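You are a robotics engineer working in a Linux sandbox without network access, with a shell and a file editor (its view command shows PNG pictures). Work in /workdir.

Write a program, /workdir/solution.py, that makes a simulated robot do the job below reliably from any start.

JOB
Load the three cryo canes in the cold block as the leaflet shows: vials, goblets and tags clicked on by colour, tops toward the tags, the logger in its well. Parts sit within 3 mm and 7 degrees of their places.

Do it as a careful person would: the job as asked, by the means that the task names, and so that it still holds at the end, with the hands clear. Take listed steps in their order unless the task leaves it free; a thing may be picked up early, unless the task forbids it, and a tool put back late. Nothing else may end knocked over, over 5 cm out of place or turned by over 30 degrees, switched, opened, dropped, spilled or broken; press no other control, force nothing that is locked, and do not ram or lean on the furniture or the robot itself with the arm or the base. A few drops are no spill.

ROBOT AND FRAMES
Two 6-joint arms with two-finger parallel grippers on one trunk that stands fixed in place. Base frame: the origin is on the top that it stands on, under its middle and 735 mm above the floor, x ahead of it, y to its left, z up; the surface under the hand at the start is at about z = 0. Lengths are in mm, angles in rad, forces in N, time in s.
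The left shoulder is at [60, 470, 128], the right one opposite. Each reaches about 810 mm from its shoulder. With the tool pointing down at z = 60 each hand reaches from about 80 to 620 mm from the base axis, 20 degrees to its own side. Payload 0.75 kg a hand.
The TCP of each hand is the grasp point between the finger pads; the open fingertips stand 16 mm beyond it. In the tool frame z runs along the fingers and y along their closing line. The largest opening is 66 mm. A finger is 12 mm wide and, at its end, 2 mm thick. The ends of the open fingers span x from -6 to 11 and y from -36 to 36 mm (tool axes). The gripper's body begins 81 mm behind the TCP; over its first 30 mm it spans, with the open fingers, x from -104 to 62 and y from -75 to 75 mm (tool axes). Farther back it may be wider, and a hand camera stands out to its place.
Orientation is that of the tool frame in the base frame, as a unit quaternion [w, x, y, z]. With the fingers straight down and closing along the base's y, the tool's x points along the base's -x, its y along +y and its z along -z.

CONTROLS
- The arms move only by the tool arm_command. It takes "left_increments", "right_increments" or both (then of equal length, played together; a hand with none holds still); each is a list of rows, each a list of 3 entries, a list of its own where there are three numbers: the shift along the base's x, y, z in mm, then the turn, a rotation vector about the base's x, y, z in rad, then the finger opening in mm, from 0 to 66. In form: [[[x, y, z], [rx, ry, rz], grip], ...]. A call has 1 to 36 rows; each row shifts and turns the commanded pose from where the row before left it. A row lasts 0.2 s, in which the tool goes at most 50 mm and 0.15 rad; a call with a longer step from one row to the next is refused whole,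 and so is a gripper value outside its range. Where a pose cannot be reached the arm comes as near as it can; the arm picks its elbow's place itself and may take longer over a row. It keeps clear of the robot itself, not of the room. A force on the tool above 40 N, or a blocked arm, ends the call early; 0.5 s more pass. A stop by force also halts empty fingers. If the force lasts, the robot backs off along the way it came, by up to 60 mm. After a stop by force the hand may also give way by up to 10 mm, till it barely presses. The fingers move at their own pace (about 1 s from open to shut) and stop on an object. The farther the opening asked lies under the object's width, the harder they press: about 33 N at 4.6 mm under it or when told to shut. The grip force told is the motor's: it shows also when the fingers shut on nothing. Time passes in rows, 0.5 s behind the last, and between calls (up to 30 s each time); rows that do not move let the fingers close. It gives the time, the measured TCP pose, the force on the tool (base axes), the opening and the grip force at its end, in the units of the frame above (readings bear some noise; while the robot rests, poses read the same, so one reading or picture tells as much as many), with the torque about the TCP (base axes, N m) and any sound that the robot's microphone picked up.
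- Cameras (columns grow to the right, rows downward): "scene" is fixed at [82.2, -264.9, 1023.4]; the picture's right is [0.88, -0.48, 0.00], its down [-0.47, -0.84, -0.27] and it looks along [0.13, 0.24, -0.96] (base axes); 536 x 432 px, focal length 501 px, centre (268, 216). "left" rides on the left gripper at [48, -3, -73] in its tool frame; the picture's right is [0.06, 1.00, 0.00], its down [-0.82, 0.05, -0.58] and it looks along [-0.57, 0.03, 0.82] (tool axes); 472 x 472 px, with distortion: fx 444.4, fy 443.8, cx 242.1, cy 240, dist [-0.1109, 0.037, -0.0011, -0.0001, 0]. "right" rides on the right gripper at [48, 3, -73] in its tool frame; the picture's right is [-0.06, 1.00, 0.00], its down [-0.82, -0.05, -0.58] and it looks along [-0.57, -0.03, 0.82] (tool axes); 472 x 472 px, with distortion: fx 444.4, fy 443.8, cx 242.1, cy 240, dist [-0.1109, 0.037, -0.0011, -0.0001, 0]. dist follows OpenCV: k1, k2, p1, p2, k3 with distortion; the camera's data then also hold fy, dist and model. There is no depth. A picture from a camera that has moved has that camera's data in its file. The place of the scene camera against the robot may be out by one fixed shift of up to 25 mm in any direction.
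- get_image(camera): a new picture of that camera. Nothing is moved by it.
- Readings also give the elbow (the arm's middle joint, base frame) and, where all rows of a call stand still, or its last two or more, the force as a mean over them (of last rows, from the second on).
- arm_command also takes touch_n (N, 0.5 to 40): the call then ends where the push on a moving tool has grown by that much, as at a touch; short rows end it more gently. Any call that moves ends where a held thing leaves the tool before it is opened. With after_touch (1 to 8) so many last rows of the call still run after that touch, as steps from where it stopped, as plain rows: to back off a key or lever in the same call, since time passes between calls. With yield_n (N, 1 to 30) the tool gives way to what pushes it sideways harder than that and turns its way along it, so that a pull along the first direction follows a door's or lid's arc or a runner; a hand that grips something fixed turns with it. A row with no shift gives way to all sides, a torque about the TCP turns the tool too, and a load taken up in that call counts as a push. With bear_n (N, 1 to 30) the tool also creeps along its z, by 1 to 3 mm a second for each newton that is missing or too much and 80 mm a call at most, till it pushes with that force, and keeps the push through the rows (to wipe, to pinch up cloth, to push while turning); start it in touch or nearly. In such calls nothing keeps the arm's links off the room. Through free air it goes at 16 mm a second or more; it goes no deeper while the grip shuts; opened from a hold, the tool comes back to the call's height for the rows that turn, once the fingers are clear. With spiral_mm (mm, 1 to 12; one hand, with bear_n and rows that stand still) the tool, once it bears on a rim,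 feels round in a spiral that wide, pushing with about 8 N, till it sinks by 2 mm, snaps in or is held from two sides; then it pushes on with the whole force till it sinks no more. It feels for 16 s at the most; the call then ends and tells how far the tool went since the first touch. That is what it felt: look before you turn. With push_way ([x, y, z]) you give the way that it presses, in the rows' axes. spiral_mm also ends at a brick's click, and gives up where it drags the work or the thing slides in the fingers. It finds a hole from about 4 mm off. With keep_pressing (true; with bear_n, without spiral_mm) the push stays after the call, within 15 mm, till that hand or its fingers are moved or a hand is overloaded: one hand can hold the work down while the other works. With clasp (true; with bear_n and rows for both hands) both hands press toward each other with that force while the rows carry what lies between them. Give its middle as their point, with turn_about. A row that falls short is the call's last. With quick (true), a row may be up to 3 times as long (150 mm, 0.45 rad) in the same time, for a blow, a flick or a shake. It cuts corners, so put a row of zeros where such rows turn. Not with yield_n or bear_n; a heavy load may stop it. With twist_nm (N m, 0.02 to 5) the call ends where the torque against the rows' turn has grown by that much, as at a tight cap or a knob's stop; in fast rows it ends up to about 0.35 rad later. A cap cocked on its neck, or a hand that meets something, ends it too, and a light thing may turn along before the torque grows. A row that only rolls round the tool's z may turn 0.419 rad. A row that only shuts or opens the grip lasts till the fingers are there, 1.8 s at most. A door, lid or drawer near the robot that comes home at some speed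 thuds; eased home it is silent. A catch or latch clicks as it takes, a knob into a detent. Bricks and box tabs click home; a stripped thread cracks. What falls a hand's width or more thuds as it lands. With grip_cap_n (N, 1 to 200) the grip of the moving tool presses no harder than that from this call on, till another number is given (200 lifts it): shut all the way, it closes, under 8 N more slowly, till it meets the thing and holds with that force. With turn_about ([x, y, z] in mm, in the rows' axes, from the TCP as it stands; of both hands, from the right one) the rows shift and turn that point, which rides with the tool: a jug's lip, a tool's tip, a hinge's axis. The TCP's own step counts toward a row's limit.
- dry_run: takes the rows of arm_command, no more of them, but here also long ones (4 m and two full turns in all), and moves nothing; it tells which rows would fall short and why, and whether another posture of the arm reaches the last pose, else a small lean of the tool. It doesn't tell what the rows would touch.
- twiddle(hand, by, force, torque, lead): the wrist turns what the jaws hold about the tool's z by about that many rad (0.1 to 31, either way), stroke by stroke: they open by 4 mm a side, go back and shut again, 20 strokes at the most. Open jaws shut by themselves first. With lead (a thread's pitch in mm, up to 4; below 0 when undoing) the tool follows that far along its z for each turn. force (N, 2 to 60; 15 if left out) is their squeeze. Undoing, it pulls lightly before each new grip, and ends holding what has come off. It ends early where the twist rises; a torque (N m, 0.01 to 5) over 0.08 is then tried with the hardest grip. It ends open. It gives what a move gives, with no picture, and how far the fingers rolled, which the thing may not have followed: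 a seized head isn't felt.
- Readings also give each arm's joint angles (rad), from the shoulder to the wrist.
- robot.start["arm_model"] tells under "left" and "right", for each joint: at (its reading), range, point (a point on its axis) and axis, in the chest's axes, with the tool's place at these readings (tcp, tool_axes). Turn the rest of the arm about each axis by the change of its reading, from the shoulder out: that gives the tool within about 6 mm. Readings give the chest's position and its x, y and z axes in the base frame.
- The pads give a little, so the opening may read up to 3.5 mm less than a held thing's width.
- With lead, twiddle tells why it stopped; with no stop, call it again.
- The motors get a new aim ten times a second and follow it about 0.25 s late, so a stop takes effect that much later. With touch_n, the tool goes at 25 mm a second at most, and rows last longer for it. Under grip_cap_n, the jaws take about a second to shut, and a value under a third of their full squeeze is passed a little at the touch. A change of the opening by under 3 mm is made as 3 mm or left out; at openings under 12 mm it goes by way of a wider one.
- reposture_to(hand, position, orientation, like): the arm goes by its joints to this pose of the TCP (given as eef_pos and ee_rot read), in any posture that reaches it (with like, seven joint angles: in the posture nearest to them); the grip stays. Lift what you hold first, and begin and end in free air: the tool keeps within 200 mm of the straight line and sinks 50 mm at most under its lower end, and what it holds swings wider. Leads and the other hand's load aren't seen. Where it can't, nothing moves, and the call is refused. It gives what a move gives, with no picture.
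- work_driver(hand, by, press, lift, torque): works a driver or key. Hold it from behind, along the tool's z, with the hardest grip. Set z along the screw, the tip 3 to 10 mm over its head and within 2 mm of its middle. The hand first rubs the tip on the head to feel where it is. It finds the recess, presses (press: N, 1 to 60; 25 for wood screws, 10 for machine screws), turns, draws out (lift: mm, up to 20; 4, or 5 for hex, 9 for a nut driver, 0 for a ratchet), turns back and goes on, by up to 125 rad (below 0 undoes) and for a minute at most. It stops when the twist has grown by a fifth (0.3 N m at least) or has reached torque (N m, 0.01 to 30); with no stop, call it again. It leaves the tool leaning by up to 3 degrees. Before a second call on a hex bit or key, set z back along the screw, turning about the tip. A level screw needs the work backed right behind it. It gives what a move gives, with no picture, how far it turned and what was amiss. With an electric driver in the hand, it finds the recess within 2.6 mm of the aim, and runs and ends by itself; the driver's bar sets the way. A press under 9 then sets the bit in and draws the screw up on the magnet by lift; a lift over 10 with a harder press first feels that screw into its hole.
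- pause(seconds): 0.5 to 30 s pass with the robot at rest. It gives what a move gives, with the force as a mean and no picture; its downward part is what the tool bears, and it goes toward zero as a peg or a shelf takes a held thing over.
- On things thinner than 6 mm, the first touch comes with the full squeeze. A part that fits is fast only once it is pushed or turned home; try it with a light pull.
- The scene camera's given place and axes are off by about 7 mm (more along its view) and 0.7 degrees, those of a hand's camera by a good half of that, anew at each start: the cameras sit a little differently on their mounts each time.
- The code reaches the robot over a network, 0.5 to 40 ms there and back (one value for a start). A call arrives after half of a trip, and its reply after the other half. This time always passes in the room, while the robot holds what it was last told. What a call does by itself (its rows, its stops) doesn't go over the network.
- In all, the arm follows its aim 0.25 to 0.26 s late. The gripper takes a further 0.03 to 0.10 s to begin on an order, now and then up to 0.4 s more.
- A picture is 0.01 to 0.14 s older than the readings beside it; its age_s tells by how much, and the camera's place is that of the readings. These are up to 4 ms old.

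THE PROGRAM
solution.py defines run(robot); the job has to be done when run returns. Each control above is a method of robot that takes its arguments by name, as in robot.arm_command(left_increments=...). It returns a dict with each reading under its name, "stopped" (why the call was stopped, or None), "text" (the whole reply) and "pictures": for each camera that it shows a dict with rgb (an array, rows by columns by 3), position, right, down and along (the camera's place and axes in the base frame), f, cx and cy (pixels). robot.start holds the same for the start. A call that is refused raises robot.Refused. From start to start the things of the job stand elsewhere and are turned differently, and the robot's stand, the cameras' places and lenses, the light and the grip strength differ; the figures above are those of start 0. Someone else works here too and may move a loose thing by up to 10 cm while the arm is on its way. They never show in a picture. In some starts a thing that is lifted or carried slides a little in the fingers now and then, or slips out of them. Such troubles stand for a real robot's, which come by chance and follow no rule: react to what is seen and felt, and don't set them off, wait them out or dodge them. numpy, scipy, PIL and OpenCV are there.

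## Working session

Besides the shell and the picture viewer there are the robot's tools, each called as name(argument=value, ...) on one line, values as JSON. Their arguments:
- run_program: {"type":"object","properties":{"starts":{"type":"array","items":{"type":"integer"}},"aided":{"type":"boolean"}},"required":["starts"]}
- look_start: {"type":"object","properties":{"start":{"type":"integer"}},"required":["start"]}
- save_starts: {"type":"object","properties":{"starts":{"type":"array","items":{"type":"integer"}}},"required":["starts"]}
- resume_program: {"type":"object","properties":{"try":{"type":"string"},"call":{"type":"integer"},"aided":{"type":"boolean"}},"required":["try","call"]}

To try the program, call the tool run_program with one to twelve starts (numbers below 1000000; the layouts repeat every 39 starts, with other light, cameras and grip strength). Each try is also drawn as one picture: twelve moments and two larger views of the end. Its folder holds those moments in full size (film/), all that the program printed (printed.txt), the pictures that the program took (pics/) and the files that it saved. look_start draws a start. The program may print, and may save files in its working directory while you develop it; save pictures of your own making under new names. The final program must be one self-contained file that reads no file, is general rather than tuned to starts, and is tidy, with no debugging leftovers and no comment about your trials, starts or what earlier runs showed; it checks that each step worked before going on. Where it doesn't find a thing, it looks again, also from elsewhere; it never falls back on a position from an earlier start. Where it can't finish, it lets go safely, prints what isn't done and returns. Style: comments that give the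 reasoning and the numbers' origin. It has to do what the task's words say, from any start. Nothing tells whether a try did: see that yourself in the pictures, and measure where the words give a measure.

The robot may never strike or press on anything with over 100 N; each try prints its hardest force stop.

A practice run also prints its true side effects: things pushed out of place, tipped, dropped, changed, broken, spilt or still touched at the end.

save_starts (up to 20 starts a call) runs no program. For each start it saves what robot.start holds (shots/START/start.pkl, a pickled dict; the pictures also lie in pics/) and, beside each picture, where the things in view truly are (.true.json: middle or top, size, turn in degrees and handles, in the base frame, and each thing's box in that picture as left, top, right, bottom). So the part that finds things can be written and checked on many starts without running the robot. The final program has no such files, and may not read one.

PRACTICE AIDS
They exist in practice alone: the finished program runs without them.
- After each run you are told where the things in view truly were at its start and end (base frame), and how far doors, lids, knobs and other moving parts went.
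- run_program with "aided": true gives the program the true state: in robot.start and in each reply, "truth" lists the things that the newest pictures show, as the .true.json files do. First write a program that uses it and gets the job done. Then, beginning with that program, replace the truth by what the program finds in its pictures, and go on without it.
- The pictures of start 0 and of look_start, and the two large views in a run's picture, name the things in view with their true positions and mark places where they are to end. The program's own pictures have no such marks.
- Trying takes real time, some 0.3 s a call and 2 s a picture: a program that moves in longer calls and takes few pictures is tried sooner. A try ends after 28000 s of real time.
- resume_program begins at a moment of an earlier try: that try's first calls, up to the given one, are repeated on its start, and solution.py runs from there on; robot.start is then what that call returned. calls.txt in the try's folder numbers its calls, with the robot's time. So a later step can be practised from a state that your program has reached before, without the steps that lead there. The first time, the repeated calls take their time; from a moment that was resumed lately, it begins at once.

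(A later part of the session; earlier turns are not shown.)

run_program(starts=[43,26,13,15,22,24,28,36], aided=false)

```text
start 43: the program ran to its end; ended at 897 s after 701 calls; force stops 0; side effects: none; picture: runs/019_start43/film.png
truly, at the start (base frame, mm): red cane middle [325.0, -225.0, 22.0], turned 180.0 degrees; blue cane middle [325.0, -265.0, 22.0], turned 180.0 degrees; green cane middle [325.0, -185.0, 22.0], turned 180.0 degrees; temperature logger middle [438.0, -103.0, 31.0], turned -2.0 degrees; red vial middle [230.0, 235.0, 14.0], turned -90.0 degrees; red vial middle [272.0, 315.0, 14.0], turned 90.0 degrees; red vial middle [314.0, 235.0, 14.0], turned -90.0 degrees; red vial middle [352.0, 369.0, 14.0], turned 68.0 degrees; red vial middle [393.0, 393.0, 14.0], turned -106.0 degrees; blue vial middle [216.0, 382.0, 14.0], turned -115.0 degrees; blue vial middle [272.0, 235.0, 14.0], turned -90.0 degrees; blue vial middle [296.0, 383.0, 14.0], turned 170.0 degrees; blue vial middle [356.0, 235.0, 14.0], turned 90.0 degrees; blue vial middle [516.0, 226.0, 6.0], turned 36.0 degrees; straw goblet middle [201.0, -346.0, 14.0], turned -170.0 degrees; straw goblet middle [374.0, -368.0, 13.0], turned 88.0 degrees
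truly, at the end (base frame, mm): red cane middle [206.0, 19.0, 36.0], turned -90.0 degrees; blue cane middle [241.0, 19.0, 36.0], turned -90.0 degrees; green cane middle [278.0, 19.0, 36.0], turned -90.0 degrees; temperature logger middle [308.0, -106.0, 53.0], turned -1.0 degrees; red vial middle [206.0, 117.0, 38.0], turned -90.0 degrees; red vial middle [206.0, 11.0, 38.0], turned -90.0 degrees; red vial middle [206.0, 64.0, 38.0], turned -90.0 degrees; red vial middle [206.0, -42.0, 38.0], turned -90.0 degrees; red vial middle [206.0, -95.0, 38.0], turned -90.0 degrees; blue vial middle [241.0, 11.0, 38.0], turned -90.0 degrees; blue vial middle [241.0, 117.0, 38.0], turned -90.0 degrees; blue vial middle [241.0, -42.0, 38.0], turned -90.0 degrees; blue vial middle [241.0, 64.0, 38.0], turned -90.0 degrees; blue vial middle [241.0, -95.0, 38.0], turned -90.0 degrees; straw goblet middle [277.0, -49.0, 38.0], turned -90.0 degrees; straw goblet middle [278.0, 79.0, 38.0], turned -90.0 degrees
real 1018 cpu 96 calls 701 ['524 green goblet no. 1 tamped True']

start 26: the program ran to its end; ended at 776 s after 620 calls; force stops 0; side effects: none; picture: runs/019_start26/film.png
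truly, at the start (base frame, mm): red cane middle [325.0, -225.0, 22.0], turned 180.0 degrees; blue cane middle [325.0, -265.0, 22.0], turned 180.0 degrees; green cane middle [325.0, -185.0, 22.0], turned 180.0 degrees; temperature logger middle [442.0, -82.0, 31.0], turned 108.0 degrees; red vial middle [230.0, 235.0, 14.0], turned -90.0 degrees; red vial middle [251.0, 375.0, 14.0], turned -99.0 degrees; red vial middle [314.0, 235.0, 14.0], turned -90.0 degrees; red vial middle [361.0, 348.0, 14.0], turned 144.0 degrees; red vial middle [437.0, 311.0, 14.0], turned 24.0 degrees; blue vial middle [230.0, 315.0, 14.0], turned -90.0 degrees; blue vial middle [272.0, 235.0, 14.0], turned -90.0 degrees; blue vial middle [314.0, 315.0, 14.0], turned -90.0 degrees; blue vial middle [356.0, 235.0, 14.0], turned 90.0 degrees; blue vial middle [489.0, 265.0, 12.0], turned 9.0 degrees; straw goblet middle [267.0, -410.0, 6.0], turned -9.0 degrees; straw goblet middle [401.0, -334.0, 14.0], turned -44.0 degrees
truly, at the end (base frame, mm): red cane middle [205.0, 20.0, 36.0], turned -90.0 degrees; blue cane middle [241.0, 21.0, 36.0], turned -90.0 degrees; green cane middle [277.0, 19.0, 36.0], turned -90.0 degrees; temperature logger middle [308.0, -105.0, 53.0], turned 108.0 degrees; red vial middle [206.0, 118.0, 38.0], turned -90.0 degrees; red vial middle [205.0, -41.0, 38.0], turned -91.0 degrees; red vial middle [205.0, 65.0, 38.0], turned -90.0 degrees; red vial middle [205.0, -94.0, 38.0], turned -90.0 degrees; red vial middle [205.0, 12.0, 38.0], turned -91.0 degrees; blue vial middle [241.0, 13.0, 38.0], turned -90.0 degrees; blue vial middle [241.0, 119.0, 38.0], turned -90.0 degrees; blue vial middle [241.0, -40.0, 38.0], turned -90.0 degrees; blue vial middle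 [241.0, 66.0, 38.0], turned -90.0 degrees; blue vial middle [240.0, -93.0, 38.0], turned -90.0 degrees; straw goblet middle [277.0, -49.0, 38.0], turned -89.0 degrees; straw goblet middle [277.0, 79.0, 38.0], turned -90.0 degrees
real 896 cpu 76 calls 620 ['372 blue vial no. 5: it is no longer where it was', '461 green goblet no. 1: the right arm fell short']

start 13: the program ran to its end; ended at 1011 s after 1145 calls; force stops 0; side effects: none; picture: runs/019_start13/film.png
truly, at the start (base frame, mm): red cane middle [325.0, -325.0, 22.0], turned 180.0 degrees; blue cane middle [325.0, -365.0, 22.0], turned 180.0 degrees; green cane middle [325.0, -285.0, 22.0], turned 180.0 degrees; temperature logger middle [412.0, -155.0, 31.0], turned 172.0 degrees; red vial middle [230.0, 135.0, 14.0], turned -90.0 degrees; red vial middle [243.0, 317.0, 11.0], turned -118.0 degrees; red vial middle [314.0, 135.0, 14.0], turned -90.0 degrees; red vial middle [340.0, 309.0, 12.0], turned 106.0 degrees; red vial middle [469.0, 260.0, 14.0], turned -21.0 degrees; blue vial middle [230.0, 215.0, 14.0], turned -90.0 degrees; blue vial middle [272.0, 135.0, 14.0], turned -90.0 degrees; blue vial middle [305.0, 305.0, 13.0], turned 89.0 degrees; blue vial middle [378.0, 178.0, 14.0], turned 154.0 degrees; blue vial middle [471.0, 172.0, 14.0], turned -148.0 degrees; straw goblet middle [217.0, -442.0, 14.0], turned -120.0 degrees; straw goblet middle [397.0, -415.0, 14.0], turned 180.0 degrees
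truly, at the end (base frame, mm): red cane middle [205.0, -81.0, 36.0], turned -90.0 degrees; blue cane middle [241.0, -80.0, 36.0], turned -90.0 degrees; green cane middle [278.0, -80.0, 36.0], turned -90.0 degrees; temperature logger middle [308.0, -206.0, 53.0], turned 172.0 degrees; red vial middle [205.0, 17.0, 38.0], turned -90.0 degrees; red vial middle [205.0, -195.0, 38.0], turned -89.0 degrees; red vial middle [205.0, -36.0, 38.0], turned -89.0 degrees; red vial middle [205.0, -142.0, 38.0], turned -90.0 degrees; red vial middle [205.0, -89.0, 38.0], turned -90.0 degrees; blue vial middle [241.0, -35.0, 38.0], turned -90.0 degrees; blue vial middle [241.0, 18.0, 38.0], turned -90.0 degrees; blue vial middle [241.0, -88.0, 38.0], turned -90.0 degrees; blue vial middle [241.0, -141.0, 38.0], turned -90.0 degrees; blue vial middle [241.0, -194.0, 38.0], turned -90.0 degrees; straw goblet middle [278.0, -148.0, 38.0], turned -90.0 degrees; straw goblet middle [278.0, -20.0, 38.0], turned -90.0 degrees
real 1168 cpu 130 calls 1145 []

start 15: the program ran to its end; ended at 971 s after 1068 calls; force stops 1, the hardest at 40 N; side effects: none; picture: runs/019_start15/film.png
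truly, at the start (base frame, mm): red cane middle [325.0, -325.0, 22.0], turned 180.0 degrees; blue cane middle [325.0, -365.0, 22.0], turned 180.0 degrees; green cane middle [325.0, -285.0, 22.0], turned 180.0 degrees; temperature logger middle [434.0, -183.0, 31.0], turned -24.0 degrees; red vial middle [201.0, 198.0, 14.0], turned -106.0 degrees; red vial middle [272.0, 215.0, 14.0], turned 90.0 degrees; red vial middle [314.0, 135.0, 14.0], turned -90.0 degrees; red vial middle [356.0, 215.0, 14.0], turned -90.0 degrees; red vial middle [398.0, 215.0, 14.0], turned -90.0 degrees; blue vial middle [208.0, 329.0, 6.0], turned 38.0 degrees; blue vial middle [272.0, 135.0, 14.0], turned -90.0 degrees; blue vial middle [314.0, 215.0, 14.0], turned -90.0 degrees; blue vial middle [356.0, 135.0, 14.0], turned 90.0 degrees; blue vial middle [467.0, 170.0, 14.0], turned -15.0 degrees; straw goblet middle [257.0, -415.0, 14.0], turned 180.0 degrees; straw goblet middle [360.0, -531.0, 6.0], turned -20.0 degrees
truly, at the end (base frame, mm): red cane middle [206.0, -78.0, 36.0], turned -90.0 degrees; blue cane middle [241.0, -79.0, 36.0], turned -90.0 degrees; green cane middle [277.0, -80.0, 36.0], turned -90.0 degrees; temperature logger middle [307.0, -205.0, 53.0], turned -4.0 degrees; red vial middle [205.0, -192.0, 38.0], turned -90.0 degrees; red vial middle [206.0, -33.0, 38.0], turned -90.0 degrees; red vial middle [206.0, 20.0, 38.0], turned -91.0 degrees; red vial middle [206.0, -86.0, 38.0], turned -90.0 degrees; red vial middle [205.0, -139.0, 38.0], turned -90.0 degrees; blue vial middle [241.0, -140.0, 38.0], turned -90.0 degrees; blue vial middle [241.0, 19.0, 38.0], turned -90.0 degrees; blue vial middle [241.0, -87.0, 38.0], turned -90.0 degrees; blue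 vial middle [241.0, -34.0, 38.0], turned -90.0 degrees; blue vial middle [241.0, -193.0, 38.0], turned -90.0 degrees; straw goblet middle [277.0, -20.0, 38.0], turned -90.0 degrees; straw goblet middle [277.0, -148.0, 38.0], turned -90.0 degrees
real 1134 cpu 104 calls 1068 ['53 blue cane: the right arm  4 (right hand): DROP; the commanded ', '280 red vial no. 4 tamped True', '836 blue vial no. 5: it is no longer where it was']

start 22: the program ran to its end; ended at 909 s after 802 calls; force stops 0; side effects: none; picture: runs/019_start22/film.png
truly, at the start (base frame, mm): red cane middle [325.0, -175.0, 22.0], turned -180.0 degrees; blue cane middle [325.0, -215.0, 22.0], turned -180.0 degrees; green cane middle [325.0, -135.0, 22.0], turned -180.0 degrees; temperature logger middle [447.0, -36.0, 31.0], turned -124.0 degrees; red vial middle [230.0, 285.0, 14.0], turned -90.0 degrees; red vial middle [272.0, 365.0, 14.0], turned 90.0 degrees; red vial middle [314.0, 285.0, 14.0], turned -90.0 degrees; red vial middle [336.0, 438.0, 14.0], turned -161.0 degrees; red vial middle [426.0, 497.0, 6.0], turned -41.0 degrees; blue vial middle [185.0, 371.0, 14.0], turned 44.0 degrees; blue vial middle [272.0, 285.0, 14.0], turned -90.0 degrees; blue vial middle [314.0, 365.0, 14.0], turned -90.0 degrees; blue vial middle [356.0, 285.0, 14.0], turned 90.0 degrees; blue vial middle [416.0, 303.0, 14.0], turned 83.0 degrees; straw goblet middle [251.0, -320.0, 13.0], turned 118.0 degrees; straw goblet middle [376.0, -367.0, 6.0], turned 137.0 degrees
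truly, at the end (base frame, mm): red cane middle [205.0, 71.0, 36.0], turned -90.0 degrees; blue cane middle [241.0, 71.0, 36.0], turned -90.0 degrees; green cane middle [277.0, 69.0, 36.0], turned -90.0 degrees; temperature logger middle [308.0, -55.0, 53.0], turned -105.0 degrees; red vial middle [204.0, 169.0, 38.0], turned -90.0 degrees; red vial middle [205.0, 63.0, 38.0], turned -90.0 degrees; red vial middle [205.0, 116.0, 38.0], turned -90.0 degrees; red vial middle [205.0, 10.0, 38.0], turned -90.0 degrees; red vial middle [205.0, -43.0, 38.0], turned -90.0 degrees; blue vial middle [240.0, 10.0, 38.0], turned -90.0 degrees; blue vial middle [241.0, 169.0, 38.0], turned -90.0 degrees; blue vial middle [241.0, 63.0, 38.0], turned -90.0 degrees; blue vial middle [241.0, 116.0, 38.0], turned -90.0 degrees; blue vial middle [240.0, -43.0, 38.0], turned -90.0 degrees; straw goblet middle [277.0, 129.0, 38.0], turned -90.0 degrees; straw goblet middle [277.0, 1.0, 38.0], turned -90.0 degrees
real 1040 cpu 83 calls 802 ['516 blue vial no. 5: the left arm  28 (left hand): DROP; the comma', '734 blue tag tamped True']

start 24: the program ran to its end; ended at 1294 s after 1678 calls; force stops 1, the hardest at 40 N; side effects: none; picture: runs/019_start24/film.png
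truly, at the start (base frame, mm): red cane middle [325.0, -225.0, 22.0], turned 180.0 degrees; blue cane middle [325.0, -265.0, 22.0], turned 180.0 degrees; green cane middle [325.0, -185.0, 22.0], turned 180.0 degrees; temperature logger middle [448.0, -114.0, 31.0], turned -12.0 degrees; red vial middle [173.0, 228.0, 14.0], turned -16.0 degrees; red vial middle [272.0, 337.0, 14.0], turned -89.0 degrees; red vial middle [314.0, 235.0, 14.0], turned -90.0 degrees; red vial middle [356.0, 315.0, 14.0], turned -90.0 degrees; red vial middle [439.0, 316.0, 14.0], turned -140.0 degrees; blue vial middle [177.0, 359.0, 14.0], turned -111.0 degrees; blue vial middle [272.0, 235.0, 14.0], turned -90.0 degrees; blue vial middle [314.0, 315.0, 14.0], turned -90.0 degrees; blue vial middle [356.0, 235.0, 14.0], turned 90.0 degrees; blue vial middle [398.0, 235.0, 14.0], turned -90.0 degrees; straw goblet middle [230.0, -342.0, 14.0], turned 14.0 degrees; straw goblet middle [438.0, -337.0, 14.0], turned -140.0 degrees
truly, at the end (base frame, mm): red cane middle [205.0, 20.0, 36.0], turned -90.0 degrees; blue cane middle [241.0, 20.0, 36.0], turned -90.0 degrees; green cane middle [277.0, 19.0, 36.0], turned -90.0 degrees; temperature logger middle [307.0, -105.0, 53.0], turned -33.0 degrees; red vial middle [205.0, 118.0, 38.0], turned -90.0 degrees; red vial middle [205.0, -94.0, 38.0], turned -90.0 degrees; red vial middle [205.0, 65.0, 38.0], turned -90.0 degrees; red vial middle [205.0, 12.0, 38.0], turned -90.0 degrees; red vial middle [205.0, -41.0, 38.0], turned -90.0 degrees; blue vial middle [241.0, -94.0, 38.0], turned -90.0 degrees; blue vial middle [241.0, 118.0, 38.0], turned -90.0 degrees; blue vial middle [241.0, -41.0, 38.0], turned -90.0 degrees; blue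 vial middle [241.0, 65.0, 38.0], turned -91.0 degrees; blue vial middle [241.0, 12.0, 38.0], turned -90.0 degrees; straw goblet middle [396.0, -38.0, 14.0], turned 136.0 degrees; straw goblet middle [278.0, 79.0, 38.0], turned -90.0 degrees
real 1569 cpu 118 calls 1678 ['1216 green goblet no. 2: it did not click', '1224 green goblet no. 2: it lies otherwise than it seemed', '1291 green goblet no. 2: it did not click', '1348 green goblet no. 2: it did not click', '1403 green goblet no. 2: it did not click', '1460 green goblet no. 2: it did not click', '1569 green tag: the right arm  1 (right hand): the force on the too', '1678 Not done: the green goblet no. 2 is not in its place.']

start 28: the program ran to its end; ended at 860 s after 754 calls; force stops 0; side effects: none; picture: runs/019_start28/film.png
truly, at the start (base frame, mm): red cane middle [325.0, -175.0, 22.0], turned 180.0 degrees; blue cane middle [325.0, -215.0, 22.0], turned 180.0 degrees; green cane middle [325.0, -135.0, 22.0], turned 180.0 degrees; temperature logger middle [390.0, -16.0, 31.0], turned -28.0 degrees; red vial middle [190.0, 348.0, 14.0], turned -169.0 degrees; red vial middle [294.0, 435.0, 14.0], turned 94.0 degrees; red vial middle [314.0, 285.0, 14.0], turned -90.0 degrees; red vial middle [404.0, 394.0, 14.0], turned 0.0 degrees; red vial middle [474.0, 409.0, 14.0], turned -90.0 degrees; blue vial middle [228.0, 444.0, 14.0], turned 171.0 degrees; blue vial middle [272.0, 285.0, 14.0], turned -90.0 degrees; blue vial middle [314.0, 365.0, 14.0], turned -90.0 degrees; blue vial middle [356.0, 285.0, 14.0], turned 90.0 degrees; blue vial middle [418.0, 261.0, 14.0], turned -135.0 degrees; straw goblet middle [313.0, -403.0, 6.0], turned 40.0 degrees; straw goblet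 middle [380.0, -319.0, 13.0], turned -96.0 degrees
truly, at the end (base frame, mm): red cane middle [205.0, 71.0, 36.0], turned -90.0 degrees; blue cane middle [240.0, 71.0, 36.0], turned -90.0 degrees; green cane middle [277.0, 69.0, 36.0], turned -90.0 degrees; temperature logger middle [307.0, -55.0, 53.0], turned -169.0 degrees; red vial middle [204.0, 10.0, 38.0], turned -90.0 degrees; red vial middle [205.0, 116.0, 38.0], turned -91.0 degrees; red vial middle [205.0, 169.0, 38.0], turned -90.0 degrees; red vial middle [204.0, -43.0, 38.0], turned -90.0 degrees; red vial middle [204.0, 63.0, 38.0], turned -90.0 degrees; blue vial middle [240.0, 10.0, 38.0], turned -90.0 degrees; blue vial middle [240.0, 169.0, 38.0], turned -90.0 degrees; blue vial middle [240.0, 63.0, 38.0], turned -90.0 degrees; blue vial middle [240.0, 116.0, 38.0], turned -90.0 degrees; blue vial middle [240.0, -43.0, 38.0], turned -90.0 degrees; straw goblet middle [277.0, 129.0, 38.0], turned -89.0 degrees; straw goblet middle [277.0, 1.0, 38.0], turned -90.0 degrees
real 1033 cpu 104 calls 754 []

start 36: the program ran to its end; ended at 871 s after 691 calls; force stops 0; side effects: none; picture: runs/019_start36/film.png
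truly, at the start (base frame, mm): red cane middle [325.0, -225.0, 22.0], turned 180.0 degrees; blue cane middle [325.0, -265.0, 22.0], turned 180.0 degrees; green cane middle [325.0, -185.0, 22.0], turned 180.0 degrees; temperature logger middle [396.0, -50.0, 31.0], turned -57.0 degrees; red vial middle [230.0, 235.0, 14.0], turned -90.0 degrees; red vial middle [272.0, 315.0, 14.0], turned 90.0 degrees; red vial middle [314.0, 235.0, 14.0], turned -90.0 degrees; red vial middle [356.0, 315.0, 14.0], turned -90.0 degrees; red vial middle [517.0, 305.0, 6.0], turned -141.0 degrees; blue vial middle [220.0, 360.0, 14.0], turned 159.0 degrees; blue vial middle [272.0, 235.0, 14.0], turned -90.0 degrees; blue vial middle [295.0, 368.0, 14.0], turned -163.0 degrees; blue vial middle [356.0, 235.0, 14.0], turned 90.0 degrees; blue vial middle [447.0, 250.0, 14.0], turned 151.0 degrees; straw goblet middle [173.0, -339.0, 14.0], turned 159.0 degrees; straw goblet middle [416.0, -315.0, 14.0], turned 0.0 degrees
truly, at the end (base frame, mm): red cane middle [205.0, 21.0, 36.0], turned -90.0 degrees; blue cane middle [241.0, 21.0, 36.0], turned -90.0 degrees; green cane middle [277.0, 20.0, 36.0], turned -90.0 degrees; temperature logger middle [307.0, -105.0, 53.0], turned -58.0 degrees; red vial middle [205.0, 119.0, 38.0], turned -90.0 degrees; red vial middle [205.0, 13.0, 38.0], turned -90.0 degrees; red vial middle [205.0, 66.0, 38.0], turned -90.0 degrees; red vial middle [205.0, -40.0, 38.0], turned -90.0 degrees; red vial middle [205.0, -93.0, 38.0], turned -89.0 degrees; blue vial middle [241.0, -40.0, 38.0], turned -90.0 degrees; blue vial middle [241.0, 119.0, 38.0], turned -90.0 degrees; blue vial middle [241.0, 13.0, 38.0], turned -90.0 degrees; blue vial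 middle [241.0, 66.0, 38.0], turned -90.0 degrees; blue vial middle [241.0, -93.0, 38.0], turned -90.0 degrees; straw goblet middle [277.0, -48.0, 38.0], turned -90.0 degrees; straw goblet middle [277.0, 80.0, 38.0], turned -90.0 degrees
real 999 cpu 77 calls 691 ['595 red tag tamped True']
```

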